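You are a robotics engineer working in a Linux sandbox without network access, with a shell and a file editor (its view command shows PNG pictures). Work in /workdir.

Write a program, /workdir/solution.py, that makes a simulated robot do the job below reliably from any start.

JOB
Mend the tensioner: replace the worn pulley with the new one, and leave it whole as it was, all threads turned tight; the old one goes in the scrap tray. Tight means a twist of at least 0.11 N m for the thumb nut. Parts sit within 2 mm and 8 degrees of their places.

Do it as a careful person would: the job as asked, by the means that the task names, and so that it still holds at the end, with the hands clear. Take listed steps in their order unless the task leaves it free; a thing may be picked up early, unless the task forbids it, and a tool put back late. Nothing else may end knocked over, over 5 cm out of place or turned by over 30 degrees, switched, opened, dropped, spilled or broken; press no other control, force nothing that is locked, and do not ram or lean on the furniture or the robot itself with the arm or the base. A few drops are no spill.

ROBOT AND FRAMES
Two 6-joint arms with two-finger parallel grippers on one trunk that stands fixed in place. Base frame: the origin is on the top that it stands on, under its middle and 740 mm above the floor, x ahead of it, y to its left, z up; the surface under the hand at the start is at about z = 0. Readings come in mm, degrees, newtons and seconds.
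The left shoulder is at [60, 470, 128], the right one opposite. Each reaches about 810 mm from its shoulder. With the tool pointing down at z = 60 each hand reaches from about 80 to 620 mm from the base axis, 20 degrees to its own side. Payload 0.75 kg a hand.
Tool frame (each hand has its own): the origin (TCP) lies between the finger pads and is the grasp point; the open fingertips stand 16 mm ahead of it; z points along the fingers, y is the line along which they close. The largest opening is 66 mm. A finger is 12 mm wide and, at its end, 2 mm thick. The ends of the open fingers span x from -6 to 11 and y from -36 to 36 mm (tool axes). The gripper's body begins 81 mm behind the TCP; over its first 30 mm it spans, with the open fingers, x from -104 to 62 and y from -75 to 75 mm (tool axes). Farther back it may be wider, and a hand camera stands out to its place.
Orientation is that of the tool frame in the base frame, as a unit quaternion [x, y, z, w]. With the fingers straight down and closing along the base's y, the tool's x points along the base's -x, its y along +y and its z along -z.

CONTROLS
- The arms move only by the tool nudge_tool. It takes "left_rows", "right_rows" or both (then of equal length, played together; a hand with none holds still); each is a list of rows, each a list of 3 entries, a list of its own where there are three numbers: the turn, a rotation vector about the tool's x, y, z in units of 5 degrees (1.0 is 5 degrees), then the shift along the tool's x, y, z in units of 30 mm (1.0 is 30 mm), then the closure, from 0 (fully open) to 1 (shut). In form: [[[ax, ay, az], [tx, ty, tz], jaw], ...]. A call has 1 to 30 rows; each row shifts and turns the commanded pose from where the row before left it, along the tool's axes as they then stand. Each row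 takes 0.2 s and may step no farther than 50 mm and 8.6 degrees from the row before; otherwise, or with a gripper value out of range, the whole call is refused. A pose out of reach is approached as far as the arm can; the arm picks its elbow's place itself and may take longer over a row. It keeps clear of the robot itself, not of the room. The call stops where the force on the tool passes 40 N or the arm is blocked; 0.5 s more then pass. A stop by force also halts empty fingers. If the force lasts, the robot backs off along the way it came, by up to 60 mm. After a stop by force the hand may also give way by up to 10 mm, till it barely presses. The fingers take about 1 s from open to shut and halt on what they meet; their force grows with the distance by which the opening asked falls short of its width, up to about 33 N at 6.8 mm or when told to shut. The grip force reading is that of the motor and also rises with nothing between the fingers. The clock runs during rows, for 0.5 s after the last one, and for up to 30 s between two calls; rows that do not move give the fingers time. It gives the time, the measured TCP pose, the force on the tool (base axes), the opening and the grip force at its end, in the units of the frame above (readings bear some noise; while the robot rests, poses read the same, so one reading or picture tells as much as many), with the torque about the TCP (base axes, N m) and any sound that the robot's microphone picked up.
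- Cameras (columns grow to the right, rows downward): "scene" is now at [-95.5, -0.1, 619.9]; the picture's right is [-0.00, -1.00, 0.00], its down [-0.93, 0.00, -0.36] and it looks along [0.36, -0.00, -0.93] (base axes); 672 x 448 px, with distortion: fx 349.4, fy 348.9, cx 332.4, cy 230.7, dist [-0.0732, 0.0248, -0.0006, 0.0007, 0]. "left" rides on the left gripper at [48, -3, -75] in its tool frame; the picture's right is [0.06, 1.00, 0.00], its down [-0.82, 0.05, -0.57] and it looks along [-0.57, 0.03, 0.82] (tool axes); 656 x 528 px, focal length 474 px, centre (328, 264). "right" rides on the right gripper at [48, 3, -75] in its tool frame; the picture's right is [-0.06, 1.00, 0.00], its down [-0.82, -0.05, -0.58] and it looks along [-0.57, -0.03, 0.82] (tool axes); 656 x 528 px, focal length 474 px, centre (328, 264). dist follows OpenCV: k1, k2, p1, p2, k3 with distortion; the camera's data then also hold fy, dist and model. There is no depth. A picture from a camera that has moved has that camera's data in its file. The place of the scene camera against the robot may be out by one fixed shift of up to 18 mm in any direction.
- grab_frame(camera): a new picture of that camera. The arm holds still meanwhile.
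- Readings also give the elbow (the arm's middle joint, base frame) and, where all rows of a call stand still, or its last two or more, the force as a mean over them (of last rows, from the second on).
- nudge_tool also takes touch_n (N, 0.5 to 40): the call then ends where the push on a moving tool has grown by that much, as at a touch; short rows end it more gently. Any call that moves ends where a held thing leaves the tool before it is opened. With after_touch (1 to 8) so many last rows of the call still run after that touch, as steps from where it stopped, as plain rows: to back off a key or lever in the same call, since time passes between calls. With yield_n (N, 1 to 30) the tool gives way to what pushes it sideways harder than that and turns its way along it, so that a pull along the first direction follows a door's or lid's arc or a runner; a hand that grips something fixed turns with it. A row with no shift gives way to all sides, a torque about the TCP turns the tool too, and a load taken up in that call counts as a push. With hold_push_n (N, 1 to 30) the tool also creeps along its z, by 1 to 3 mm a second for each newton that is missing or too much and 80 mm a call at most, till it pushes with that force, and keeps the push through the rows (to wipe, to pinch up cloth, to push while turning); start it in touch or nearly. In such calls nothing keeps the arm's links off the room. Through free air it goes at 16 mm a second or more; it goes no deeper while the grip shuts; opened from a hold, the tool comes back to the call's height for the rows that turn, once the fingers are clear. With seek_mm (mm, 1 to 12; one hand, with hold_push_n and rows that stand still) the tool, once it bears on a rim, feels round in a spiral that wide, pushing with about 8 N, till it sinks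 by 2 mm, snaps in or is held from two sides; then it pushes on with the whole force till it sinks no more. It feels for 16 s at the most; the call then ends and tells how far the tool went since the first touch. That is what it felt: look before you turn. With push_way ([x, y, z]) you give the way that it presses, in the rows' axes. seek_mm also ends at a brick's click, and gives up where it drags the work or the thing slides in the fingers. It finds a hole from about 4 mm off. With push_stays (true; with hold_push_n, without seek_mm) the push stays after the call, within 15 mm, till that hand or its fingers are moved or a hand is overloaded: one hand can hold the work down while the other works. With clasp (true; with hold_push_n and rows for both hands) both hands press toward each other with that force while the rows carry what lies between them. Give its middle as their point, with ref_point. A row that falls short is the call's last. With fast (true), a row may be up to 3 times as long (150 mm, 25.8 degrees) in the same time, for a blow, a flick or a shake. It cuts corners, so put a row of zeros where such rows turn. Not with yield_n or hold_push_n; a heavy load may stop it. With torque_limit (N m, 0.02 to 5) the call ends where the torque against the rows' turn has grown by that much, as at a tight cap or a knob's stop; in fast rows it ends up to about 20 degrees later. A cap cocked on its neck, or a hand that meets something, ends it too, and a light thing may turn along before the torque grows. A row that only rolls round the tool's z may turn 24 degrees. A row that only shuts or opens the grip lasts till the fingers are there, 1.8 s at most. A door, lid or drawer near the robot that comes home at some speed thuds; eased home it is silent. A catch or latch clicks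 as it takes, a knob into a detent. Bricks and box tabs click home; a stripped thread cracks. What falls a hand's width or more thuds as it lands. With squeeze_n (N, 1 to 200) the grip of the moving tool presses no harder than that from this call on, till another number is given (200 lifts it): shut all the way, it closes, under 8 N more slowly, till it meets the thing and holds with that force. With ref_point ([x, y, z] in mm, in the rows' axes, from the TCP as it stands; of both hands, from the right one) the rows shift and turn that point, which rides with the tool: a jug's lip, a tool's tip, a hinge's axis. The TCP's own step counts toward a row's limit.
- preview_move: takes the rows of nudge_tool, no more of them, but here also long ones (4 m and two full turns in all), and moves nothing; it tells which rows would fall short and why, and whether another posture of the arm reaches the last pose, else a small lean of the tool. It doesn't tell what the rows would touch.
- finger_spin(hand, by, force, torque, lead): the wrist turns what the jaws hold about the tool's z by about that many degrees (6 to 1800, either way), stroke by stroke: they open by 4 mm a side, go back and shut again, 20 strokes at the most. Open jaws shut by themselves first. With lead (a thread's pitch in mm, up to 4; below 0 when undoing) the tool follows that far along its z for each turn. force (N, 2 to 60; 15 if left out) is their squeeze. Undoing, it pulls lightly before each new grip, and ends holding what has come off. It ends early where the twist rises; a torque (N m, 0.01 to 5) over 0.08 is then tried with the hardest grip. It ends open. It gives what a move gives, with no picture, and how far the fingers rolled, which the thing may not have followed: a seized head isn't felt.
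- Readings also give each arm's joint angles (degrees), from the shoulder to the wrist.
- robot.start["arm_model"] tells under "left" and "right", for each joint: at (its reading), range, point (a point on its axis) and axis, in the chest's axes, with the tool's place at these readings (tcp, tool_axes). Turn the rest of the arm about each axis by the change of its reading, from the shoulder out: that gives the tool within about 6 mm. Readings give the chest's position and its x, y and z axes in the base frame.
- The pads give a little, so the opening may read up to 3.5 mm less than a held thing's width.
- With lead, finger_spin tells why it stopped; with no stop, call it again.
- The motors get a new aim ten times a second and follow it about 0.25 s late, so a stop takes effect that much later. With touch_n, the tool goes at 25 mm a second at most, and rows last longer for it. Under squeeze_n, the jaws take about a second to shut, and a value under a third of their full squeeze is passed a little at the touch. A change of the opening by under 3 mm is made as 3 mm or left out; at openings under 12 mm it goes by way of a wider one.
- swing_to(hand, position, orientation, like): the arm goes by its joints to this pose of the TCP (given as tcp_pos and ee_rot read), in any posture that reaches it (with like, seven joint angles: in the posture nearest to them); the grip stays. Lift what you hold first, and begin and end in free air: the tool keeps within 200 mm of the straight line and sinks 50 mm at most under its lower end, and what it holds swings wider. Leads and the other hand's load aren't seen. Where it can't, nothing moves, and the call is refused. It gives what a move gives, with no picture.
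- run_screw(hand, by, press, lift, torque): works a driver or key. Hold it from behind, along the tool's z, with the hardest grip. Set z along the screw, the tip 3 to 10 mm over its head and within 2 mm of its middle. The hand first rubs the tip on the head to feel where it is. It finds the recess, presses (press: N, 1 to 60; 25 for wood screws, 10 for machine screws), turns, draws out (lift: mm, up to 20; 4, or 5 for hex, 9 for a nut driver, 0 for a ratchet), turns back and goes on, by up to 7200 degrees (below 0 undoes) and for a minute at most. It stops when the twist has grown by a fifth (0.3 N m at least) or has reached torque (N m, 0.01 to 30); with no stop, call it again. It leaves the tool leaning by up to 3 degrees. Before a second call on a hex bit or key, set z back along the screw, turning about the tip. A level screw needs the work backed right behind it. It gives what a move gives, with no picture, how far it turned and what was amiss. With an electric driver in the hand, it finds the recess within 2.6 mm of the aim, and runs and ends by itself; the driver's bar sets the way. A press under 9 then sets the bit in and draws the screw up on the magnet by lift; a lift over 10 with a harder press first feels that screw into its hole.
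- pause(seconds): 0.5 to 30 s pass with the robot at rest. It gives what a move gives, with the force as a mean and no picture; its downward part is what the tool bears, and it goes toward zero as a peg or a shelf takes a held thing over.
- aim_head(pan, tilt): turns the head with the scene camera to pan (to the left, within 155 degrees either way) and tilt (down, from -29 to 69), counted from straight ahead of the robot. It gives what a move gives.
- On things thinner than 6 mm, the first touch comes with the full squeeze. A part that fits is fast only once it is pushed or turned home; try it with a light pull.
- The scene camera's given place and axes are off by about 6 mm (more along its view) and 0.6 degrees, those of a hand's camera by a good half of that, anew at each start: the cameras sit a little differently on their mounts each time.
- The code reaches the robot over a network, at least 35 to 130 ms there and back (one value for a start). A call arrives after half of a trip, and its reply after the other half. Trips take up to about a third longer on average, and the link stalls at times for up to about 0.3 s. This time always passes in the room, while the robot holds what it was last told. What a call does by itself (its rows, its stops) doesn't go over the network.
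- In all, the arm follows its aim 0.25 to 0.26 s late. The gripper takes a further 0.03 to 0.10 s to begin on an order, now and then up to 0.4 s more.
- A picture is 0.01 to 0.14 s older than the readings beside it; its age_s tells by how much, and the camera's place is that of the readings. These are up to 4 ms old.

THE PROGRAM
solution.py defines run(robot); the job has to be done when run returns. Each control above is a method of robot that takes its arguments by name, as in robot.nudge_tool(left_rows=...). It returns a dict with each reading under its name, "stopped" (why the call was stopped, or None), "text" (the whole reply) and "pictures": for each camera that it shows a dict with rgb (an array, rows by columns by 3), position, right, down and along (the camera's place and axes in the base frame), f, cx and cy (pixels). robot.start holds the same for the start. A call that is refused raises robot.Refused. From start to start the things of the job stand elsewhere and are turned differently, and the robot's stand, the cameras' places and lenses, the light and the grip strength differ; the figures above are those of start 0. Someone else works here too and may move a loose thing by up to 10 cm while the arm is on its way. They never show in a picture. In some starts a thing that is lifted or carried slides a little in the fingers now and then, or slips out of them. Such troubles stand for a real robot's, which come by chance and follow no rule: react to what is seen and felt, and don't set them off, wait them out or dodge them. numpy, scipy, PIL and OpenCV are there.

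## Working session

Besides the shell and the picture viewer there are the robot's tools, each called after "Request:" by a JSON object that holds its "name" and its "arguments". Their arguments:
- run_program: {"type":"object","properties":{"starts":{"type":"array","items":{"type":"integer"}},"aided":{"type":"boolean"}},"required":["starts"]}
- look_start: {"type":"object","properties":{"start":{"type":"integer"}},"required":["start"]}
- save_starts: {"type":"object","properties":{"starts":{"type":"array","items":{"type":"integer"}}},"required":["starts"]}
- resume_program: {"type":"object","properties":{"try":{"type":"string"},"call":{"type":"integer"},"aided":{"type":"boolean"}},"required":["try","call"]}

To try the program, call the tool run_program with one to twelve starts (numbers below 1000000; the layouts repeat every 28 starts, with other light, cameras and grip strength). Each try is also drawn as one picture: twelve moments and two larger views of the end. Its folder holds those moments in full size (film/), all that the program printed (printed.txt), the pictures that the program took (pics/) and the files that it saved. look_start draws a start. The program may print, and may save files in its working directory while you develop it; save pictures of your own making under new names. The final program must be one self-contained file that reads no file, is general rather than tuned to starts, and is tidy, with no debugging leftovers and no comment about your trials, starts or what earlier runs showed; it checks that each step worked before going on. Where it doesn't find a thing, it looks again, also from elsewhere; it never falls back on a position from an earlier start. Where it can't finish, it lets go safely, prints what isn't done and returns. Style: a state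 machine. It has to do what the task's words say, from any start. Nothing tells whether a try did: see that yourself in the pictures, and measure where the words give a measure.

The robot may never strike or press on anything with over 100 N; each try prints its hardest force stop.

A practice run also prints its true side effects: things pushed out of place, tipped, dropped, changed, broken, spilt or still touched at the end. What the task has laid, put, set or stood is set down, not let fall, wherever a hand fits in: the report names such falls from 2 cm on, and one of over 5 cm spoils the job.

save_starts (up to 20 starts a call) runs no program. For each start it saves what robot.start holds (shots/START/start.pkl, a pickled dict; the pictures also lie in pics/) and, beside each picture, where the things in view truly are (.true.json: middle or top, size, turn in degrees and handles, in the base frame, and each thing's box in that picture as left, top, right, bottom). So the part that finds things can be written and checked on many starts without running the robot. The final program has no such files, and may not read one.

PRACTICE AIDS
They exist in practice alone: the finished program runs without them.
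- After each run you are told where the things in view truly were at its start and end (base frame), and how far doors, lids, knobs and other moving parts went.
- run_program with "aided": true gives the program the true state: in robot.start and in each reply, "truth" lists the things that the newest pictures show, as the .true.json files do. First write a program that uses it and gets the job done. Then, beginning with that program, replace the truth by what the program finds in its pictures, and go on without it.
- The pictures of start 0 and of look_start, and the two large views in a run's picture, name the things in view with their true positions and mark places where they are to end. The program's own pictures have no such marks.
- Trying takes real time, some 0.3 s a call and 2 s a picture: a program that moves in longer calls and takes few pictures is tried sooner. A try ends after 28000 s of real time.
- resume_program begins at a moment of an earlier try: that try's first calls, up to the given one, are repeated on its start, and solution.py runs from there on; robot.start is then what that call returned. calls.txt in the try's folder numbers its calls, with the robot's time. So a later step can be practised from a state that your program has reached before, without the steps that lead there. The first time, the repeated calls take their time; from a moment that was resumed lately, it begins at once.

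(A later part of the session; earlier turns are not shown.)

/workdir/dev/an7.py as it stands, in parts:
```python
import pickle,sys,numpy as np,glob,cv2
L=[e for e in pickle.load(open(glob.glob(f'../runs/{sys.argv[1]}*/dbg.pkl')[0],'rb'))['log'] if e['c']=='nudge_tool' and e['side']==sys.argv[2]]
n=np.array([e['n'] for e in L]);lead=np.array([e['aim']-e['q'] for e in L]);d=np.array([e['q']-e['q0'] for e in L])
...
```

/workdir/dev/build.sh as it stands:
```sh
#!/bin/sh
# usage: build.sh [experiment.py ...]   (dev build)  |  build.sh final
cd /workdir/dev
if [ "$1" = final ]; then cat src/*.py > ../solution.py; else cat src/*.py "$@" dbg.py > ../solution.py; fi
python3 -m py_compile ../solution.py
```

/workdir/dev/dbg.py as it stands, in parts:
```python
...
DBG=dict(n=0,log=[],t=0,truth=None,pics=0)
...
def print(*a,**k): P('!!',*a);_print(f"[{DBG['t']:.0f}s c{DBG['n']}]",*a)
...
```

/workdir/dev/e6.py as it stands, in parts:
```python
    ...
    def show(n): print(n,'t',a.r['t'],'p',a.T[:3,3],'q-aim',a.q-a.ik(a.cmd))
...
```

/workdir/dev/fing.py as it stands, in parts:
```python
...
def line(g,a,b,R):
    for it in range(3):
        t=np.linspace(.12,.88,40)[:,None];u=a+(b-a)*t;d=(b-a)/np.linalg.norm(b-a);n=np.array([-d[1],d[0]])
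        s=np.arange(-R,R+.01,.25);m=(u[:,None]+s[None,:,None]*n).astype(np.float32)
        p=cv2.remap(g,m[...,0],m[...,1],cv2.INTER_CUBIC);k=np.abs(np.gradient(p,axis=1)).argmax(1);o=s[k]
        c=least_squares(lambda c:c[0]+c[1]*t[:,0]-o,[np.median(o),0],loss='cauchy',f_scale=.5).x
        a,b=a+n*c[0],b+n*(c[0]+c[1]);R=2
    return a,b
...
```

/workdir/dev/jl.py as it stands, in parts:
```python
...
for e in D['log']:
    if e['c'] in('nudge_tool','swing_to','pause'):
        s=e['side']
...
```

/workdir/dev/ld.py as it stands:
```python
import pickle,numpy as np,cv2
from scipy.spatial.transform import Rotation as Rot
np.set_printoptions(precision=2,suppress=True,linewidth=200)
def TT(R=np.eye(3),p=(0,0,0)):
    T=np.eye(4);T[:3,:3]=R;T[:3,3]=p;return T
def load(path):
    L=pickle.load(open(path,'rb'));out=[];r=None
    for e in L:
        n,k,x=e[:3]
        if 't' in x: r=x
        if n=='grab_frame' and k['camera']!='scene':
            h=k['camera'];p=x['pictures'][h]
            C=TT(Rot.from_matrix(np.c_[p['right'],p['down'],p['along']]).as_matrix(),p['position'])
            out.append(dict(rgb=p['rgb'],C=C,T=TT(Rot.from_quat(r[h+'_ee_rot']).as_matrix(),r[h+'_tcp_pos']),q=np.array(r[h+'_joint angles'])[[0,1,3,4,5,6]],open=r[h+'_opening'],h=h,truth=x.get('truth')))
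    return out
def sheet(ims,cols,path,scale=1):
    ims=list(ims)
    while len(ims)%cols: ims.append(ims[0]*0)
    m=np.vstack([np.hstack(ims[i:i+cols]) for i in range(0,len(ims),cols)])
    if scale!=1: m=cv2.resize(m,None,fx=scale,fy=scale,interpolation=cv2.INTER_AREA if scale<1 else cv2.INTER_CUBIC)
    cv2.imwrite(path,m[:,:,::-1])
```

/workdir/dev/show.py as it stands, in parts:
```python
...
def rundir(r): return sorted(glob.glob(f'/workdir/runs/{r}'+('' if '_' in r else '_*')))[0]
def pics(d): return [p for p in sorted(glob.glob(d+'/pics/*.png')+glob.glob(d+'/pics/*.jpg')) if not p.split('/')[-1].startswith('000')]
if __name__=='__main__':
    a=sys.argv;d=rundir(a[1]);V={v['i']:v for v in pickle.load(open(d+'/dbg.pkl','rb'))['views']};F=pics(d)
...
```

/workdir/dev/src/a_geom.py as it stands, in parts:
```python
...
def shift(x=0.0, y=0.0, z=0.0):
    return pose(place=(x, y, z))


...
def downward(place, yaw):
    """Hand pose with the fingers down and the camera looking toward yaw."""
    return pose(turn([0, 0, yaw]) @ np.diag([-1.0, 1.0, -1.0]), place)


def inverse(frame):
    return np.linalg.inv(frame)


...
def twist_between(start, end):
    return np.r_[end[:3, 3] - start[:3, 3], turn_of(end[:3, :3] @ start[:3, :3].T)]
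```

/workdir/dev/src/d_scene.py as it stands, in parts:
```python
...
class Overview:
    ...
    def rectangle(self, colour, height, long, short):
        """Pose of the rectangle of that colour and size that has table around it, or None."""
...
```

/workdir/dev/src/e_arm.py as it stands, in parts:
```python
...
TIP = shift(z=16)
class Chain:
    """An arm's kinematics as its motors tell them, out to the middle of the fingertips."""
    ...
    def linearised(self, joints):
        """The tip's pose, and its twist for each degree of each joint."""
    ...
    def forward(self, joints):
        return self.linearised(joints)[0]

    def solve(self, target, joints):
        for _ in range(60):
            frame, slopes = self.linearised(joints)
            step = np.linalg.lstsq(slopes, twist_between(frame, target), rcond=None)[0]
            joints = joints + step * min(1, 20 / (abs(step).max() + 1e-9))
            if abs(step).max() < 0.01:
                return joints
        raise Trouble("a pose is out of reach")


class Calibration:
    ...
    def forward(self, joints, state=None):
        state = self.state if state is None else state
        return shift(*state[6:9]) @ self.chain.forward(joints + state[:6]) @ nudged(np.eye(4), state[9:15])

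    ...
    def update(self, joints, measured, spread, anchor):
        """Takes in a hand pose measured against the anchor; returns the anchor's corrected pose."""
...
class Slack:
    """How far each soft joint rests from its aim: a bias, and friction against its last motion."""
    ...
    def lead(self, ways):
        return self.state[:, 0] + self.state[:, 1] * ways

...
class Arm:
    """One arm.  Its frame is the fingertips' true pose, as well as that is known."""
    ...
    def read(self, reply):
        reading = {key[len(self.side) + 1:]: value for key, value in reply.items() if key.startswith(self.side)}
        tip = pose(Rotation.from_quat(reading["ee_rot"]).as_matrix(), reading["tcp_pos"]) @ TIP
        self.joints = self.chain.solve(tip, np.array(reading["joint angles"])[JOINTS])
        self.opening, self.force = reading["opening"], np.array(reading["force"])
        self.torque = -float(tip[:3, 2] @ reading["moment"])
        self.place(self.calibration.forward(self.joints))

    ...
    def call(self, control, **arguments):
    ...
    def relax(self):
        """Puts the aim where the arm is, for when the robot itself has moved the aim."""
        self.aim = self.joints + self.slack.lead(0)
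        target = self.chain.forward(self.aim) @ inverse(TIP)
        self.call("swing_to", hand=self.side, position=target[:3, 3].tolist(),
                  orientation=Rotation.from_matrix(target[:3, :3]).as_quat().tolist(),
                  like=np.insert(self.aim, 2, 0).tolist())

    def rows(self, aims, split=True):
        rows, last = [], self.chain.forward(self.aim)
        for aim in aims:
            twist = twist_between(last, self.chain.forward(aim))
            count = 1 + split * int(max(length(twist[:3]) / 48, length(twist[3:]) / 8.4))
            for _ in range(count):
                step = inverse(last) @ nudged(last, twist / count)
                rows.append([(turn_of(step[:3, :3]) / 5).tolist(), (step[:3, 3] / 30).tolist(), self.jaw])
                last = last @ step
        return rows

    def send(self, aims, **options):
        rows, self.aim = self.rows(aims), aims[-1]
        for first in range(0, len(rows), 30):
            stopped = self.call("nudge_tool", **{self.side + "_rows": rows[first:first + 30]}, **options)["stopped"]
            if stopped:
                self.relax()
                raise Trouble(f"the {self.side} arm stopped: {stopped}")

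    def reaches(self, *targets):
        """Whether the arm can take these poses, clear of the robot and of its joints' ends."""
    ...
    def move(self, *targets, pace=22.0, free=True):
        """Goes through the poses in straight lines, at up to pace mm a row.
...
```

View /tmp/a.png

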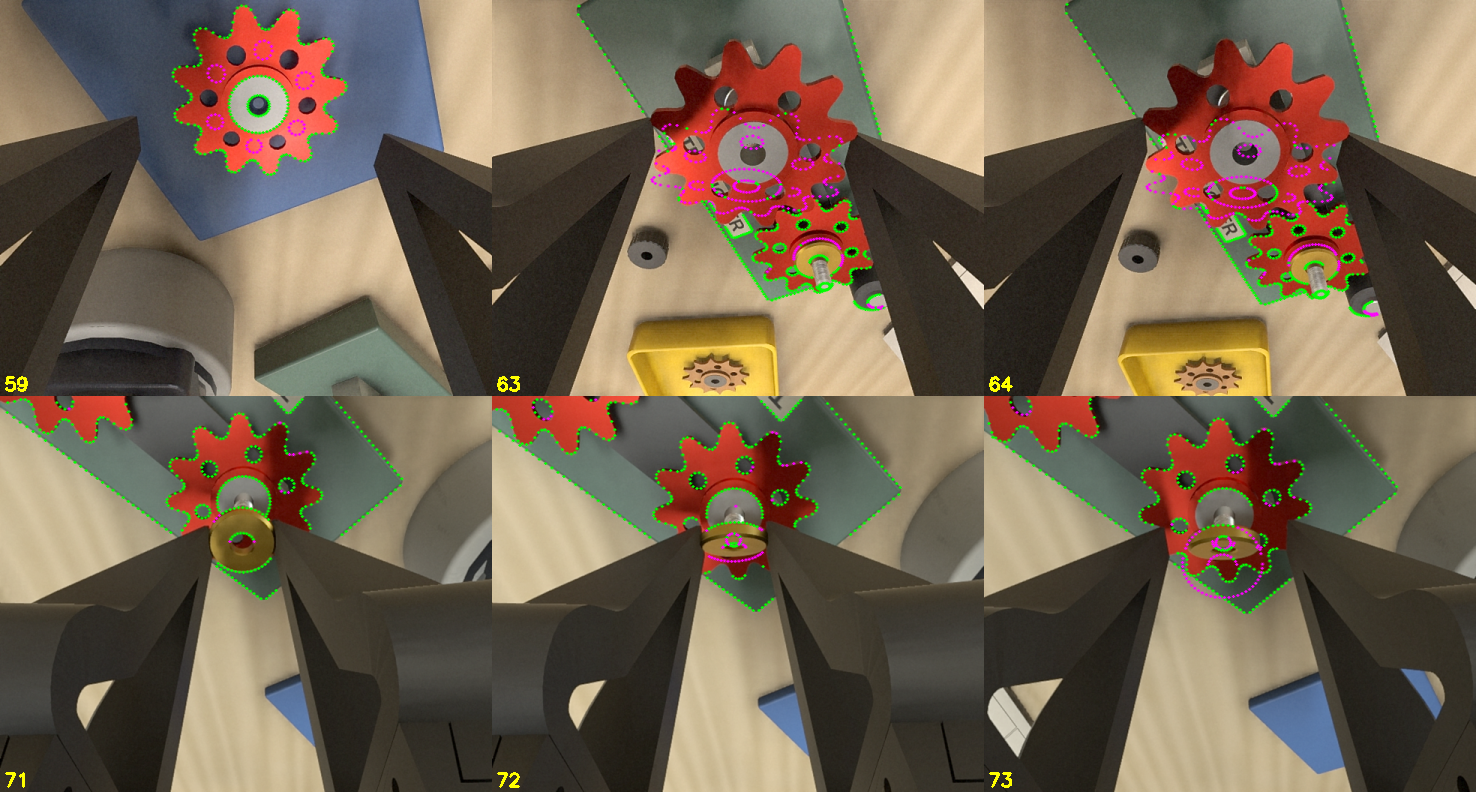

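```bash
cd /workdir/dev; cat an7.py; cat > an8.py <<'E'
import sys,pickle,show
from vlib import *
np.set_printoptions(precision=2,suppress=True,linewidth=200,floatmode='fixed',sign=' ')
def data(run,side):
    D=pickle.load(open(show.rundir(run)+'/dbg.pkl','rb'));ch=Chain(D['start'],side);R=[];last=None
    for e in D['log']:
        if e['c'] in('nudge_tool','swing_to','pause') and e['side']==side:
            fr,J=ch.linearised(e['q']);F=np.array(e['x'][side+'_force']);M=np.array(e['x'][side+'_moment'])
            M=M+np.cross(-fr[:3,2]*.016,F)
            tau=np.degrees(J[:3]).T@F/1000+J[3:].T@M
            if last is not None: R.append(dict(n=e['n'],tau=tau,lead=e['aim']-e['q'],q=e['q'],dq=e['q']-e['q0'],da=e['aim']-last,e=e))
            last=e['aim']
    return R,ch
def scatter(x,y,w=380,h=300,col=None,txt=''):
    im=np.full((h,w,3),255,np.uint8);x0,x1=np.percentile(x,[.5,99.5]);y0,y1=np.percentile(y,[.5,99.5])
    f=lambda a,b:(int(10+(a-x0)/(x1-x0+1e-9)*(w-20)),int(h-10-(b-y0)/(y1-y0+1e-9)*(h-30)))
    cv2.line(im,f(x0,0),f(x1,0),(200,200,200));cv2.line(im,f(0,y0),f(0,y1),(200,200,200))
    for k,(a,b) in enumerate(zip(x,y)): cv2.circle(im,f(a,b),2,(0,0,0) if col is None else col[k],-1)
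    cv2.rectangle(im,(0,0),(w-1,h-1),(0,0,0));return cv2.putText(im,f'{txt} x {x0:.2f}..{x1:.2f} y {y0:.2f}..{y1:.2f}',(4,14),0,.45,(0,0,0))
if __name__=='__main__':
    ims=[]
    for run,side in (('016_start25','right'),('016_start0','left')):
        R,ch=data(run,side)
        for j in range(6):
            ims.append(scatter([r['lead'][j] for r in R],[-r['tau'][j] for r in R],col=[(255,0,0) if r['dq'][j]>.15 else (0,0,255) if r['dq'][j]<-.15 else (130,130,130) for r in R],txt=f'j{j}'))
    sheet(ims,3,'/tmp/a.png')
E
python3 an8.py
```

```text
import pickle,sys,numpy as np,glob,cv2
L=[e for e in pickle.load(open(glob.glob(f'../runs/{sys.argv[1]}*/dbg.pkl')[0],'rb'))['log'] if e['c']=='nudge_tool' and e['side']==sys.argv[2]]
n=np.array([e['n'] for e in L]);lead=np.array([e['aim']-e['q'] for e in L]);d=np.array([e['q']-e['q0'] for e in L])
im=np.full((900,1400,3),255,np.uint8);X=(50+(n-n[0])*1340/(n[-1]-n[0])).astype(int)
for j,(lo,hi) in enumerate([(-.5,.5),(-2.6,1),(-1,.6),(-.5,.5),(-.7,.7)]):
    Y=lambda v:int(j*180+175-(np.clip(v,lo,hi)-lo)/(hi-lo)*170)
    for g in np.arange(-3,3,.5 if j==1 else .2):
        if lo<g<hi: cv2.line(im,(40,Y(g)),(1400,Y(g)),(225,)*3);cv2.putText(im,f'{g:.1f}',(2,Y(g)+4),0,.4,0)
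    cv2.line(im,(0,j*180),(1400,j*180),0)
    for x,l,e in zip(X,lead[:,j],d[:,j]): cv2.circle(im,(int(x),Y(l)),2+int(abs(e)>.07)+2*int(abs(e)>1),(0,0,255) if e>.07 else (255,0,0) if e<-.07 else (130,)*3,-1)
for x,k in list(zip(X,n))[::10]: cv2.putText(im,str(k),(int(x),12),0,.4,0)
cv2.imwrite('/tmp/a.png',im)
```

View /tmp/a.png

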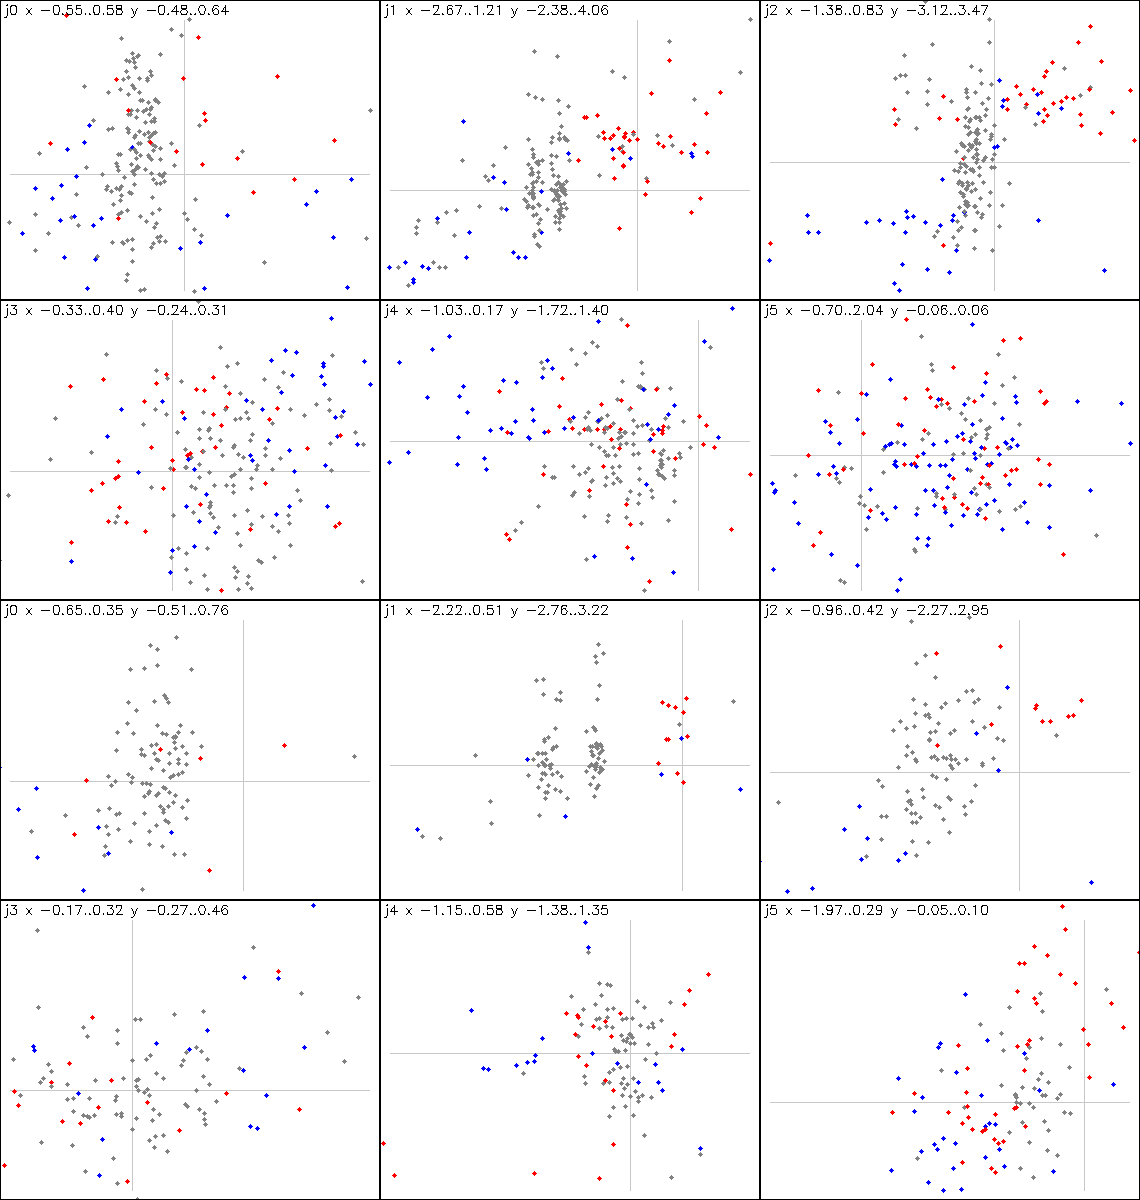

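```bash
cd /workdir/dev; python3 - <<'E'
p='src/e_arm.py';s=open(p).read()
s=s.replace("""        rows, last = [], self.chain.forward(self.aim)
        for aim in aims:
            twist = twist_between(last, self.chain.forward(aim))
""","""        rows, last = [], self.chain.tool(self.aim)
        for aim in aims:
            twist = twist_between(last, self.chain.tool(aim))
""").replace("target = self.chain.forward(self.aim) @ inverse(TIP)","target = self.chain.tool(self.aim)").replace("""    def solve(self, target, joints):
        for _ in range(60):""","""    def tool(self, joints):
        return self.forward(joints) @ inverse(TIP)

    def solve(self, target, joints):
        for _ in range(60):""")
open(p,'w').write(s)
E
cat > x4.py <<'E'
def run(robot):
    arm=Arm(robot,'left');arm.relax()
    home=downward((170,70,130),-70)
    def tag(t): DBG['log'][-1]['tag']=t
    def swing(aim):
        arm.aim=aim;t=arm.chain.tool(aim)
        arm.call("swing_to", hand=arm.side, position=t[:3, 3].tolist(),orientation=Rotation.from_matrix(t[:3, :3]).as_quat().tolist(),like=np.insert(aim, 2, 0).tolist())
    E=np.eye(6)
    for mode,j in (('plain',0),('plain',1),('plain',2),('plain',4),('swing',2),('wiggle',2),('wiggle',0)):
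        arm.move(home)
        arm.send([arm.aim+E[j]*k for k in (1,2,3,3)]);tag((mode,j))
        for s in [.05]*12+[.2,.2,.2,.5,.5,1,.2,.2]:
            if j==4: s*=2
            a=arm.aim+E[j]*s
            if mode=='plain': arm.send([a,a])
            elif mode=='swing': swing(a)
            else: arm.send([a+E[5]*3,a,a])
            tag((mode,j))
    arm.move(home)
    for dz,pace in ((-15,8),(-15,8),(-15,32),(15,8),(15,8),(15,32),(-8,3),(-8,3)):
        arm.move(shift(z=dz)@arm.frame,pace=pace,free=False);tag(('slow',-1))
        arm.send([arm.aim]*3);tag(('slow',-1))
E
./build.sh x4.py
```

```text
(no output)
```

Request:
{"name": "run_program", "arguments": {"starts": [0], "aided": true}}

```text
start 0: the program ran to its end; ended at 192 s after 173 calls; force stops 0; side effects: none; picture: runs/017_start0/film.png
truly, at the start (base frame, mm): tensioner arm middle [174.0, 110.0, 33.0], turned -97.0 degrees; pulley middle [138.0, 294.0, 21.0], turned -103.0 degrees; pulley middle [170.0, 76.0, 45.0], turned -97.0 degrees; cage side plate middle [174.0, 110.0, 55.0], turned -97.0 degrees; thumb nut middle [178.0, 144.0, 64.0], turned -97.0 degrees; thumb nut middle [170.0, 76.0, 64.0], turned -97.0 degrees; worn pulley middle [178.0, 144.0, 45.0], turned -97.0 degrees; scrap tray top [150.0, -110.0, 4.0], turned -79.0 degrees; orange t-shirt middle [303.0, -500.0, 30.0], its own corners (two of the hem, then the upper outer ends) [[226.0, -479.0, 2.0], [292.0, -529.0, 5.0], [291.0, -586.0, 1.0], [248.0, -411.0, 1.0]], the middle of its top edge [402.0, -525.0, 9.0], 18% lying open; spare part board middle [138.0, 294.0, 12.0], turned -103.0 degrees
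truly, at the end (base frame, mm): tensioner arm middle [174.0, 110.0, 33.0], turned -97.0 degrees; pulley middle [138.0, 294.0, 21.0], turned -103.0 degrees; pulley middle [170.0, 76.0, 45.0], turned -97.0 degrees; cage side plate middle [174.0, 110.0, 55.0], turned -97.0 degrees; thumb nut middle [178.0, 144.0, 64.0], turned -97.0 degrees; thumb nut middle [170.0, 76.0, 64.0], turned -97.0 degrees; worn pulley middle [178.0, 144.0, 45.0], turned -97.0 degrees; scrap tray top [150.0, -110.0, 4.0], turned -79.0 degrees; orange t-shirt middle [303.0, -500.0, 30.0], its own corners (two of the hem, then the upper outer ends) [[226.0, -479.0, 2.0], [292.0, -529.0, 5.0], [291.0, -586.0, 1.0], [248.0, -411.0, 1.0]], the middle of its top edge [402.0, -525.0, 9.0], 18% lying open; scrap tray middle [150.0, -110.0, 13.0], turned -79.0 degrees; tensioner leaflet middle [390.0, 45.0, 133.0], turned -93.0 degrees; spare part board middle [138.0, 294.0, 12.0], turned -103.0 degrees
[192s c173] END
```

```bash
cd /workdir/dev; cat > an9.py <<'E'
import sys,pickle,numpy as np,show
np.set_printoptions(precision=2,suppress=True,linewidth=220,floatmode='fixed',sign=' ')
D=pickle.load(open(show.rundir(sys.argv[1])+'/dbg.pkl','rb'));G={}
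for e in D['log']:
    if 'tag' in e: G.setdefault(e['tag'],[]).append(e)
f=lambda v:' '.join(f'{int(round(100*x)):4d}' for x in v)
for (m,j),L in G.items():
    print(m,j);A=np.array([e['aim'] for e in L]);Q=np.array([e['q'] for e in L])
    if j>=0: print(' aim ',f(A[:,j]-A[0,j]));print(' q   ',f(Q[:,j]-Q[0,j]))
    for k in range(5):
        if j<0 or k==j or k in(0,2,4): print(f' ld{k} ',f(A[:,k]-Q[:,k]))
E
python3 an9.py 017
```

```text
plain 0
 aim     0    5   10   15   20   25   30   35   40   45   50   55   60   80  100  120  170  220  320  340  360
 q       0    0   12   12   29   40   40   50   50   63   63   63   63   90  134  159  185  235  335  354  366
 ld0    32   37   30   35   23   17   22   17   22   14   19   23   28   22   -2   -8   16   17   17   18   26
 ld2   -46  -46  -43  -43  -42  -51  -51  -58  -58  -63  -63  -52  -52  -19  -22  -15  -12  -13  -19  -15  -15
 ld4     3    3    3    3    2    4    4    8    8    7    7   -8   -8  -26  -19  -26  -29  -23  -22  -22  -23
plain 1
 aim     0    5   10   15   20   25   30   35   40   45   50   55   60   80  100  120  170  220  320  340  360
 q       0    0    6    6   12   36   48   55   55   55   55   51   51   75   94   97  161  213  332  336  397
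 ld0   -29  -29  -23  -23  -23  -25  -18  -15  -15  -15  -15  -14  -14  -22  -21  -23  -19  -18  -20  -20  -20
 ld1   -19  -14  -15  -10  -11  -29  -37  -39  -34  -29  -24  -15  -10  -14  -13    5  -10  -12  -31  -14  -56
 ld2     2    1  -13  -13  -12  -26  -28  -24  -24  -24  -24  -30  -30  -21  -29  -37  -36  -42  -26  -41  -28
 ld4   -21  -19   -8   -8   -3    2    0   -5   -5   -5   -5    3    3   -5    6   17   23   24    5   24   -1
plain 2
 aim     0    5   10   15   20   25   30   35   40   45   50   55   60   80  100  120  170  220  320  340  360
 q       0   15   15   15   15   15   21   21   45   69   69   69   69   97  100  104  170  198  278  310  328
 ld0    -2   -2   -2   -2   -2   -2   -7   -7   -9  -12  -12  -12  -12   -9  -10   -8   -6   -5   -4   -8   -7
 ld2     0  -11   -6   -1    4    9    9   14   -5  -25  -20  -15  -10  -18   -1   15   -1   22   41   29   32
 ld4     2    8    8    8    8    8    7    7    9   23   23   23   23   26   18   14   26   16   11   11   11
plain 4
 aim     0   10   20   30   40   50   60   70   80   90  100  110  120  160  200  240  340  440  640  680  720
 q       0    0   73   74   74   74   74   74  142  141  141  141  141  200  259  269  378  460  670  670  747
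 ld0   -13  -13   -6   -4   -4   -4   -4   -4   -7   -7   -7   -7   -7    0   -4    0   -1   -4   -2   -2   -7
 ld2   -58  -58  -17  -17  -17  -17  -17  -17  -16  -19  -19  -19  -19  -19  -12   -9  -12  -19  -13  -13  -15
 ld4    63   73   10   20   30   40   50   60    1   12   22   32   42   23    4   34   25   43   33   73   36
swing 2
 aim     0    5   10   15   20   25   30   35   40   45   50   55   60   80  100  120  170  220  320  340  360
 q       0   17   51   53   53   50   50   50   50   61   88   91  102  105  153  154  196  235  356  383  411
 ld0    -3    0    2    2    2    3    3    3    3    5   -1    0   -1   -1    2    2   -2    1    6    4    4
 ld2    28   16  -13  -10   -5    3    8   13   18   12  -10   -8  -13    3  -25   -6    2   13   -8  -15  -23
 ld4   -25  -22   -4   -4   -4   -9   -9   -9   -9   -1  -11  -10   -1    1   15    5    6  -10    7   16   20
wiggle 2
 aim     0    5   10   15   20   25   30   35   40   45   50   55   60   80  100  120  170  220  320  340  360
 q       0   -1   -2    3    3   12    9   16   37   36   37   36   23   38   46   55  126  187  266  276  321
 ld0    14   11   12    4    3    6    6    2    4    5    4    5    2    5   10    9    2   10   -3   -5   -5
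 ld2   -34  -28  -23  -22  -17  -21  -14  -15  -31  -25  -21  -15    3    8   20   30   10   -1   20   30    5
 ld4    12   10   10   14   14   10    9   21   14   14   14   14   -6    6    2    1   -6   -5    2    2  -10
wiggle 0
 aim     0    5   10   15   20   25   30   35   40   45   50   55   60   80  100  120  170  220  320  340  360
 q       0   33   30   34   29   43   43   52   49   63   66   67   86  104  120  135  182  242  348  374  381
 ld0    27   -1    7    8   18    9   14   10   18    9   11   15    1    3    7   12   15    5   -1   -7    6
 ld2   -60  -55  -62  -61  -57  -49  -58  -47  -50  -48  -49  -50  -55  -56  -56  -52  -50  -55  -51  -49  -59
 ld4   -18    2   12   11    5   -4    6   -3    9    8    9    9   12   10   12   12    0    9   10   12   15
slow -1
 ld0    -4   -4  -10  -10  -15  -15   -9   -9   -9   -9  -14  -14  -14  -14   -9   -9
 ld1   -30  -30  -56  -56  -41  -41 -254 -254 -282 -281 -284 -284  -52  -52  -40  -40
 ld2    13   13   60   60   26   26  -50  -50  -31  -30  -22  -21   44   44   35   35
 ld3    -8   -8   -5   -5   -5   -5    1    1   -5   -5   -5   -5   -5   -5   12   12
 ld4    -2   -2  -56  -56  -37  -37   25   25    9    8    2    1  -44  -44  -45  -45
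```

```bash
cd /workdir/dev
cat > x4.py <<'E'
def run(robot):
    rng=np.random.default_rng(int(robot.start['left_tcp_pos'][0]*10))
    learn=Slack.learn
    def lrn(s,leads,ways,travel): DBG['log'][-1].update(ways=ways,rows=DBG['rows']);learn(s,leads,ways,travel)
    Slack.learn=lrn
    rows=Arm.rows
    def rws(s,*a,**k): r=rows(s,*a,**k);DBG['rows']=len(r)-1;return r
    Arm.rows=rws
    for side,y in (('left',470),('right',-470)):
        arm=Arm(robot,side);arm.relax()
        for k in range(9):
            t=downward((60+rng.uniform(235,560),y,rng.uniform(125,150)),rng.uniform(-60,60))
            if not arm.reaches(t): continue
            arm.move(t,pace=32)
            arm.move(shift(z=-20)@t,pace=8)
            for i in range(9):
                step=rng.choice([-1,1],6)*rng.uniform(.25,.6,6)*[.7,1,1,1,1.3,1.5];w=np.sign(step);q=arm.joints
                arm.send([q+step+arm.slack.lead(w)]*2);arm.slack.learn(arm.aim-arm.joints,w,0)
            arm.move(t,pace=7)
E
./build.sh x4.py
```

```text
(no output)
```

Request:
{"name": "run_program", "arguments": {"starts": [0,3,7,25], "aided": true}}

```text
start 0: the program ran to its end; ended at 286 s after 236 calls; force stops 0; side effects: none; picture: runs/018_start0/film.png
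truly, at the start (base frame, mm): tensioner arm middle [174.0, 110.0, 33.0], turned -97.0 degrees; pulley middle [138.0, 294.0, 21.0], turned -103.0 degrees; pulley middle [170.0, 76.0, 45.0], turned -97.0 degrees; cage side plate middle [174.0, 110.0, 55.0], turned -97.0 degrees; thumb nut middle [178.0, 144.0, 64.0], turned -97.0 degrees; thumb nut middle [170.0, 76.0, 64.0], turned -97.0 degrees; worn pulley middle [178.0, 144.0, 45.0], turned -97.0 degrees; scrap tray top [150.0, -110.0, 4.0], turned -79.0 degrees; orange t-shirt middle [303.0, -500.0, 30.0], its own corners (two of the hem, then the upper outer ends) [[226.0, -479.0, 2.0], [292.0, -529.0, 5.0], [291.0, -586.0, 1.0], [248.0, -411.0, 1.0]], the middle of its top edge [402.0, -525.0, 9.0], 18% lying open; spare part board middle [138.0, 294.0, 12.0], turned -103.0 degrees
truly, at the end (base frame, mm): tensioner arm middle [174.0, 110.0, 33.0], turned -97.0 degrees; pulley middle [138.0, 294.0, 21.0], turned -103.0 degrees; pulley middle [170.0, 76.0, 45.0], turned -97.0 degrees; cage side plate middle [174.0, 110.0, 55.0], turned -97.0 degrees; thumb nut middle [178.0, 144.0, 64.0], turned -97.0 degrees; thumb nut middle [170.0, 76.0, 64.0], turned -97.0 degrees; worn pulley middle [178.0, 144.0, 45.0], turned -97.0 degrees; scrap tray top [150.0, -110.0, 4.0], turned -79.0 degrees; orange t-shirt middle [303.0, -500.0, 30.0], its own corners (two of the hem, then the upper outer ends) [[226.0, -479.0, 2.0], [292.0, -529.0, 5.0], [291.0, -586.0, 1.0], [248.0, -411.0, 1.0]], the middle of its top edge [402.0, -525.0, 9.0], 18% lying open; spare part board middle [138.0, 294.0, 12.0], turned -103.0 degrees; tensioner leaflet middle [390.0, 45.0, 133.0], turned -93.0 degrees
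[286s c236] END

start 3: the program ran to its end; ended at 282 s after 236 calls; force stops 0; side effects: none; picture: runs/018_start3/film.png
truly, at the start (base frame, mm): tensioner arm middle [184.0, 30.0, 33.0], turned -69.0 degrees; pulley middle [74.0, 211.0, 21.0], turned -97.0 degrees; pulley middle [196.0, -1.0, 45.0], turned -69.0 degrees; cage side plate middle [184.0, 30.0, 55.0], turned -69.0 degrees; thumb nut middle [172.0, 62.0, 64.0], turned -69.0 degrees; thumb nut middle [196.0, -1.0, 64.0], turned -69.0 degrees; worn pulley middle [172.0, 62.0, 45.0], turned -69.0 degrees; scrap tray top [145.0, -211.0, 4.0], turned -120.0 degrees; tensioner leaflet middle [397.0, 36.0, 133.0], turned -86.0 degrees; scrap tray middle [145.0, -211.0, 13.0], turned -120.0 degrees; spare part board middle [74.0, 211.0, 12.0], turned -97.0 degrees
truly, at the end (base frame, mm): tensioner arm middle [184.0, 30.0, 33.0], turned -69.0 degrees; pulley middle [74.0, 211.0, 21.0], turned -97.0 degrees; pulley middle [196.0, -1.0, 45.0], turned -69.0 degrees; cage side plate middle [184.0, 30.0, 55.0], turned -69.0 degrees; thumb nut middle [172.0, 62.0, 64.0], turned -69.0 degrees; thumb nut middle [196.0, -1.0, 64.0], turned -69.0 degrees; worn pulley middle [172.0, 62.0, 45.0], turned -69.0 degrees; scrap tray top [145.0, -211.0, 4.0], turned -120.0 degrees; orange t-shirt middle [304.0, -550.0, 30.0], its own corners (two of the hem, then the upper outer ends) [[226.0, -529.0, 2.0], [292.0, -579.0, 5.0], [291.0, -636.0, 1.0], [248.0, -461.0, 1.0]], the middle of its top edge [402.0, -575.0, 9.0], 18% lying open; scrap tray middle [145.0, -211.0, 13.0], turned -120.0 degrees
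[282s c236] END

start 7: the program ran to its end; ended at 282 s after 236 calls; force stops 0; side effects: none; picture: runs/018_start7/film.png
truly, at the start (base frame, mm): tensioner arm middle [101.0, 101.0, 33.0], turned -89.0 degrees; pulley middle [152.0, 317.0, 21.0], turned -113.0 degrees; pulley middle [102.0, 67.0, 45.0], turned -89.0 degrees; cage side plate middle [101.0, 101.0, 55.0], turned -89.0 degrees; thumb nut middle [100.0, 135.0, 64.0], turned -89.0 degrees; thumb nut middle [102.0, 67.0, 64.0], turned -89.0 degrees; worn pulley middle [100.0, 135.0, 45.0], turned -89.0 degrees; scrap tray top [137.0, -104.0, 4.0], turned -87.0 degrees; orange t-shirt middle [303.0, -450.0, 30.0], its own corners (two of the hem, then the upper outer ends) [[226.0, -429.0, 2.0], [292.0, -479.0, 5.0], [291.0, -536.0, 1.0], [248.0, -361.0, 1.0]], the middle of its top edge [402.0, -475.0, 9.0], 18% lying open; spare part board middle [152.0, 317.0, 12.0], turned -113.0 degrees
truly, at the end (base frame, mm): tensioner arm middle [101.0, 101.0, 33.0], turned -89.0 degrees; pulley middle [152.0, 317.0, 21.0], turned -113.0 degrees; pulley middle [102.0, 67.0, 45.0], turned -89.0 degrees; cage side plate middle [101.0, 101.0, 55.0], turned -89.0 degrees; thumb nut middle [100.0, 135.0, 64.0], turned -89.0 degrees; thumb nut middle [102.0, 67.0, 64.0], turned -89.0 degrees; worn pulley middle [100.0, 135.0, 45.0], turned -89.0 degrees; scrap tray top [137.0, -104.0, 4.0], turned -87.0 degrees; orange t-shirt middle [303.0, -450.0, 30.0], its own corners (two of the hem, then the upper outer ends) [[226.0, -429.0, 2.0], [292.0, -479.0, 5.0], [291.0, -536.0, 1.0], [248.0, -361.0, 1.0]], the middle of its top edge [402.0, -475.0, 9.0], 18% lying open; spare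 part board middle [152.0, 317.0, 12.0], turned -113.0 degrees; tensioner leaflet middle [380.0, 60.0, 133.0], turned -78.0 degrees
[282s c236] END

start 25: the program ran to its end; ended at 280 s after 236 calls; force stops 0; side effects: none; picture: runs/018_start25/film.png
truly, at the start (base frame, mm): tensioner arm middle [147.0, -79.0, 33.0], turned -50.0 degrees; pulley middle [63.0, 133.0, 21.0], turned -65.0 degrees; pulley middle [169.0, -106.0, 45.0], turned -50.0 degrees; cage side plate middle [147.0, -79.0, 55.0], turned -50.0 degrees; thumb nut middle [125.0, -53.0, 64.0], turned -50.0 degrees; thumb nut middle [169.0, -106.0, 64.0], turned -50.0 degrees; worn pulley middle [125.0, -53.0, 45.0], turned -50.0 degrees; scrap tray top [157.0, -283.0, 4.0], turned -71.0 degrees; orange t-shirt middle [304.0, -600.0, 30.0], its own corners (two of the hem, then the upper outer ends) [[226.0, -579.0, 2.0], [292.0, -629.0, 5.0], [291.0, -686.0, 1.0], [248.0, -511.0, 1.0]], the middle of its top edge [402.0, -625.0, 9.0], 18% lying open; scrap tray middle [157.0, -283.0, 13.0], turned -71.0 degrees
truly, at the end (base frame, mm): tensioner arm middle [147.0, -79.0, 33.0], turned -50.0 degrees; pulley middle [63.0, 133.0, 21.0], turned -65.0 degrees; pulley middle [169.0, -106.0, 45.0], turned -50.0 degrees; cage side plate middle [147.0, -79.0, 55.0], turned -50.0 degrees; thumb nut middle [125.0, -53.0, 64.0], turned -50.0 degrees; thumb nut middle [169.0, -106.0, 64.0], turned -50.0 degrees; worn pulley middle [125.0, -53.0, 45.0], turned -50.0 degrees; scrap tray top [157.0, -283.0, 4.0], turned -71.0 degrees; orange t-shirt middle [304.0, -600.0, 30.0], its own corners (two of the hem, then the upper outer ends) [[226.0, -579.0, 2.0], [292.0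, -629.0, 5.0], [291.0, -686.0, 1.0], [248.0, -511.0, 1.0]], the middle of its top edge [402.0, -625.0, 9.0], 18% lying open; scrap tray middle [157.0, -283.0, 13.0], turned -71.0 degrees; spare part board middle [63.0, 133.0, 12.0], turned -65.0 degrees
[280s c236] END
```

```bash
cd /workdir/dev; cat > an10.py <<'E'
from an8 import *
S=[]
for st in (0,3,7,25):
    D=pickle.load(open(show.rundir(f'018_start{st}')+'/dbg.pkl','rb'))
    for side in('left','right'):
        L=[e for e in D['log'] if 'ways' in e and e['side']==side]
        S.append(dict(lead=np.array([e['aim']-e['q'] for e in L]),w=np.array([e['ways'] for e in L]),q=np.array([e['q'] for e in L]),dq=np.array([e['q']-e['q0'] for e in L]),rows=np.array([e['rows'] for e in L]),ch=Chain(D['start'],side)))
if __name__=='__main__':
  for j in range(6):
    print('joint',j,' const, fric, sin q1, sin(q1+q2), fric*multi-row, fric*sin q1 | sd, ac1..3')
    for s in S:
        q=np.radians(s['q']);w=s['w'][:,j];m=(w!=0)
        X=np.c_[np.ones(len(w)),w,np.sin(q[:,1]),np.sin(q[:,1]+q[:,2])-1,w*(s['rows']>1),w*np.sin(q[:,1])]
        c=np.linalg.solve(X[m].T@X[m]+.03*np.eye(6),X[m].T@s['lead'][m,j]);r=(s['lead'][:,j]-X@c)*m
        print('  ',c,'|',np.array([r[m].std()]+[np.mean(r[k:]*r[:-k])/np.mean(r*r) for k in (1,2,3)]),'stuck',int((m&(s['dq'][:,j]*w<.08)).sum()))
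E
python3 an10.py
```

```text
joint 0  const, fric, sin q1, sin(q1+q2), fric*multi-row, fric*sin q1 | sd, ac1..3
   [-0.06  0.18  0.08  0.59  0.00  0.03] | [ 0.13  0.51  0.37  0.35] stuck 7
   [ 0.08  0.10 -0.17  0.28  0.03  0.05] | [ 0.11  0.29  0.17  0.12] stuck 4
   [ 0.03  0.16  0.02 -0.38 -0.00 -0.02] | [ 0.14  0.19  0.13  0.15] stuck 6
   [ 0.02  0.10  0.20  0.06 -0.02  0.01] | [ 0.14  0.20  0.27  0.21] stuck 6
   [-0.08  0.17 -0.06 -0.61 -0.04 -0.02] | [ 0.11  0.11  0.15  0.10] stuck 6
   [ 0.04  0.14 -0.06  0.49  0.01  0.03] | [ 0.09  0.04  0.12  0.16] stuck 2
   [-0.00  0.15  0.01 -0.43  0.03 -0.00] | [ 0.12  0.43  0.12  0.03] stuck 4
   [-0.03  0.15  0.19 -0.50 -0.08  0.03] | [ 0.12  0.14  0.08  0.08] stuck 4
joint 1  const, fric, sin q1, sin(q1+q2), fric*multi-row, fric*sin q1 | sd, ac1..3
   [-0.98  0.93 -0.77  1.25  0.05  0.61] | [ 0.17  0.33  0.24  0.17] stuck 8
   [-0.91  0.85 -1.08 -0.21  0.02  0.50] | [ 0.15  0.16  0.13  0.08] stuck 9
   [-0.96  0.88 -0.97 -0.04 -0.05  0.51] | [ 0.18  0.39  0.17 -0.02] stuck 9
   [-0.95  0.91 -1.09  0.05 -0.04  0.39] | [ 0.15  0.30  0.10  0.11] stuck 7
   [-0.96  0.88 -1.00 -1.01 -0.01  0.44] | [ 0.12  0.20  0.13  0.20] stuck 3
   [-1.01  0.89 -0.89 -1.64  0.08  0.52] | [ 0.16  0.24  0.24  0.17] stuck 4
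   [-0.94  0.93 -1.06 -0.61 -0.05  0.65] | [ 0.17  0.34  0.38  0.26] stuck 6
   [-0.94  0.93 -1.00 -0.17  0.01  0.50] | [ 0.15  0.34  0.16  0.16] stuck 7
joint 2  const, fric, sin q1, sin(q1+q2), fric*multi-row, fric*sin q1 | sd, ac1..3
   [-0.38  0.31 -0.27 -1.53  0.07 -0.39] | [ 0.24  0.40  0.28  0.25] stuck 4
   [-0.27  0.40  0.03  0.39  0.08 -0.07] | [ 0.23  0.26  0.29  0.11] stuck 8
   [-0.28  0.35  0.09 -0.81  0.05 -0.20] | [ 0.28  0.59  0.41  0.33] stuck 7
   [-0.25  0.44  0.16 -0.37  0.00  0.02] | [ 0.22  0.42  0.27  0.13] stuck 5
   [-0.26  0.37 -0.09  0.59  0.04 -0.08] | [ 0.15  0.15 -0.06  0.07] stuck 3
   [-0.29  0.45 -0.03  1.46  0.07 -0.08] | [ 0.18  0.01  0.14 -0.03] stuck 2
   [-0.37  0.49  0.11  0.61 -0.00  0.03] | [ 0.27  0.52  0.36  0.29] stuck 7
   [-0.27  0.41 -0.03 -0.08  0.04 -0.09] | [ 0.19  0.20  0.26  0.16] stuck 4
joint 3  const, fric, sin q1, sin(q1+q2), fric*multi-row, fric*sin q1 | sd, ac1..3
   [-0.06  0.18 -0.10  0.53 -0.14  0.04] | [ 0.10  0.04 -0.06  0.04] stuck 0
   [ 0.06  0.15 -0.03  0.10 -0.03 -0.03] | [ 0.11  0.01 -0.04  0.07] stuck 1
   [ 0.01  0.14 -0.03 -0.06  0.09  0.04] | [ 0.12 -0.06 -0.09  0.10] stuck 0
   [-0.04  0.12  0.16 -0.33  0.03  0.12] | [ 0.13 -0.10 -0.02  0.19] stuck 1
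   [ 0.03  0.15 -0.12  0.53 -0.09  0.00] | [ 0.14  0.00 -0.14  0.14] stuck 2
   [-0.01  0.15  0.10 -0.33  0.00  0.01] | [ 0.13 -0.13 -0.03  0.03] stuck 1
   [ 0.04  0.16  0.00  0.77 -0.05 -0.00] | [ 0.14  0.10  0.16  0.05] stuck 4
   [ 0.06  0.14 -0.13  0.41  0.01 -0.05] | [ 0.12 -0.06  0.13  0.01] stuck 1
joint 4  const, fric, sin q1, sin(q1+q2), fric*multi-row, fric*sin q1 | sd, ac1..3
   [ 0.07  0.23  0.05 -0.23  0.05 -0.12] | [ 0.21 -0.02  0.04  0.07] stuck 4
   [-0.15  0.15 -0.03  0.00  0.04  0.06] | [ 0.20  0.08  0.12  0.10] stuck 3
   [-0.08  0.15 -0.04  0.02 -0.02 -0.05] | [ 0.20  0.43  0.30  0.25] stuck 2
   [-0.14  0.18 -0.12  0.65  0.07 -0.07] | [ 0.21  0.27  0.10  0.07] stuck 0
   [-0.14  0.23  0.15 -0.38 -0.00  0.24] | [ 0.17  0.07 -0.12  0.14] stuck 2
   [-0.02  0.23 -0.02 -0.56  0.02  0.01] | [ 0.16 -0.01  0.01 -0.15] stuck 2
   [ 0.00  0.22 -0.04 -0.06 -0.01  0.04] | [ 0.22  0.22  0.25  0.06] stuck 0
   [-0.13  0.22  0.06 -0.33 -0.03 -0.01] | [ 0.19  0.10  0.15 -0.08] stuck 4
joint 5  const, fric, sin q1, sin(q1+q2), fric*multi-row, fric*sin q1 | sd, ac1..3
   [-0.10  0.20  0.15  0.77 -0.01  0.06] | [ 0.19  0.20  0.15  0.26] stuck 0
   [ 0.05  0.22 -0.12 -0.01 -0.05  0.02] | [ 0.20  0.03  0.01  0.05] stuck 1
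   [-0.02  0.21  0.11 -1.19 -0.04  0.03] | [ 0.20 -0.02 -0.18  0.15] stuck 0
   [-0.01  0.21  0.16  0.49  0.13 -0.08] | [ 0.19  0.15  0.22  0.18] stuck 0
   [-0.08  0.14 -0.11 -0.70  0.06 -0.03] | [ 0.20  0.02 -0.09  0.05] stuck 0
   [ 0.03  0.19 -0.10  0.66  0.03 -0.03] | [ 0.17 -0.02  0.01  0.08] stuck 1
   [-0.01  0.16  0.04 -0.48  0.05 -0.00] | [ 0.19  0.29  0.11 -0.03] stuck 0
   [-0.03  0.14  0.13 -0.57  0.03  0.06] | [ 0.19 -0.19  0.14  0.04] stuck 0
```

```bash
cd /workdir/dev; cat > an11.py <<'E'
from an10 import *
C=[]
def X(s,j):
    q=np.radians(s['q']);w=s['w'][:,j];return np.c_[np.ones(len(w)),w,np.sin(q[:,1]),w*np.sin(q[:,1]),w*(s['rows']>1)]
for j in range(6):
    A=np.vstack([X(s,j)[s['w'][:,j]!=0] for s in S]);y=np.concatenate([s['lead'][s['w'][:,j]!=0,j] for s in S]);c=np.linalg.lstsq(A,y,rcond=None)[0];C.append(c);print(j,c,(y-A@c).std().round(3))
im=np.full((960,1400,3),255,np.uint8);RR=[]
for k,s in enumerate(S):
    r=np.array([s['lead'][:,j]-X(s,j)@C[j] for j in range(6)]).T*(s['w']!=0);s['r']=r
    T=[]
    for q,x in zip(s['q'],r): T.append(twist_between(s['ch'].tool(q),s['ch'].tool(q-x)))
    T=np.array(T);RR.append(T[(s['w']!=0).all(1)]);ox,oy=700*(k%2),240*(k//2)+120
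    cv2.line(im,(ox,oy),(ox+690,oy),(150,)*3)
    for i in np.flatnonzero(s['rows']>1): cv2.line(im,(ox+6*i,oy-110),(ox+6*i,oy+110),(225,)*3)
    for a,col in enumerate([(255,0,0),(0,170,0),(0,0,255)]): cv2.polylines(im,[np.c_[ox+6*np.arange(len(T)),oy-30*T[:,a]].astype(np.int32)],False,col,1,cv2.LINE_AA)
cv2.imwrite('/tmp/a.png',im[:,:,::-1]);T=np.vstack(RR);print(T.std(0));print(np.corrcoef(T.T))
for k in (1,2,3,5,8,12,20,30): print(k,np.mean([np.mean(t[k:]*t[:-k],0) for t in RR],0)/T.var(0))
E
python3 an11.py
```

```text
0 [ 0.00  0.15  0.04  0.01 -0.00] 0.137
1 [-0.94  0.90 -0.99  0.53 -0.00] 0.173
2 [-0.30  0.40 -0.01 -0.12  0.04] 0.246
3 [ 0.00  0.15  0.01  0.00 -0.02] 0.132
4 [-0.07  0.21 -0.01 -0.03  0.01] 0.218
5 [-0.02  0.18  0.04  0.02  0.03] 0.202
[ 0.74  0.74  0.88  0.13  0.17  0.14]
[[ 1.00 -0.08  0.14  0.01 -0.26  0.04]
 [-0.08  1.00  0.03  0.07 -0.00  0.01]
 [ 0.14  0.03  1.00  0.07 -0.38 -0.08]
 [ 0.01  0.07  0.07  1.00  0.00 -0.10]
 [-0.26 -0.00 -0.38  0.00  1.00 -0.05]
 [ 0.04  0.01 -0.08 -0.10 -0.05  1.00]]
1 [ 0.44  0.61  0.34  0.06 -0.05 -0.00]
2 [ 0.34  0.46  0.23  0.05  0.06  0.06]
3 [ 0.26  0.36  0.20  0.15  0.03  0.01]
5 [ 0.10  0.24  0.17  0.06 -0.04  0.06]
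8 [ 0.06  0.23  0.15  0.11 -0.04  0.02]
12 [ 0.11  0.24  0.21  0.09  0.01  0.05]
20 [ 0.10  0.23  0.09  0.01  0.01 -0.01]
30 [ 0.02  0.14  0.10  0.05 -0.04  0.03]
```

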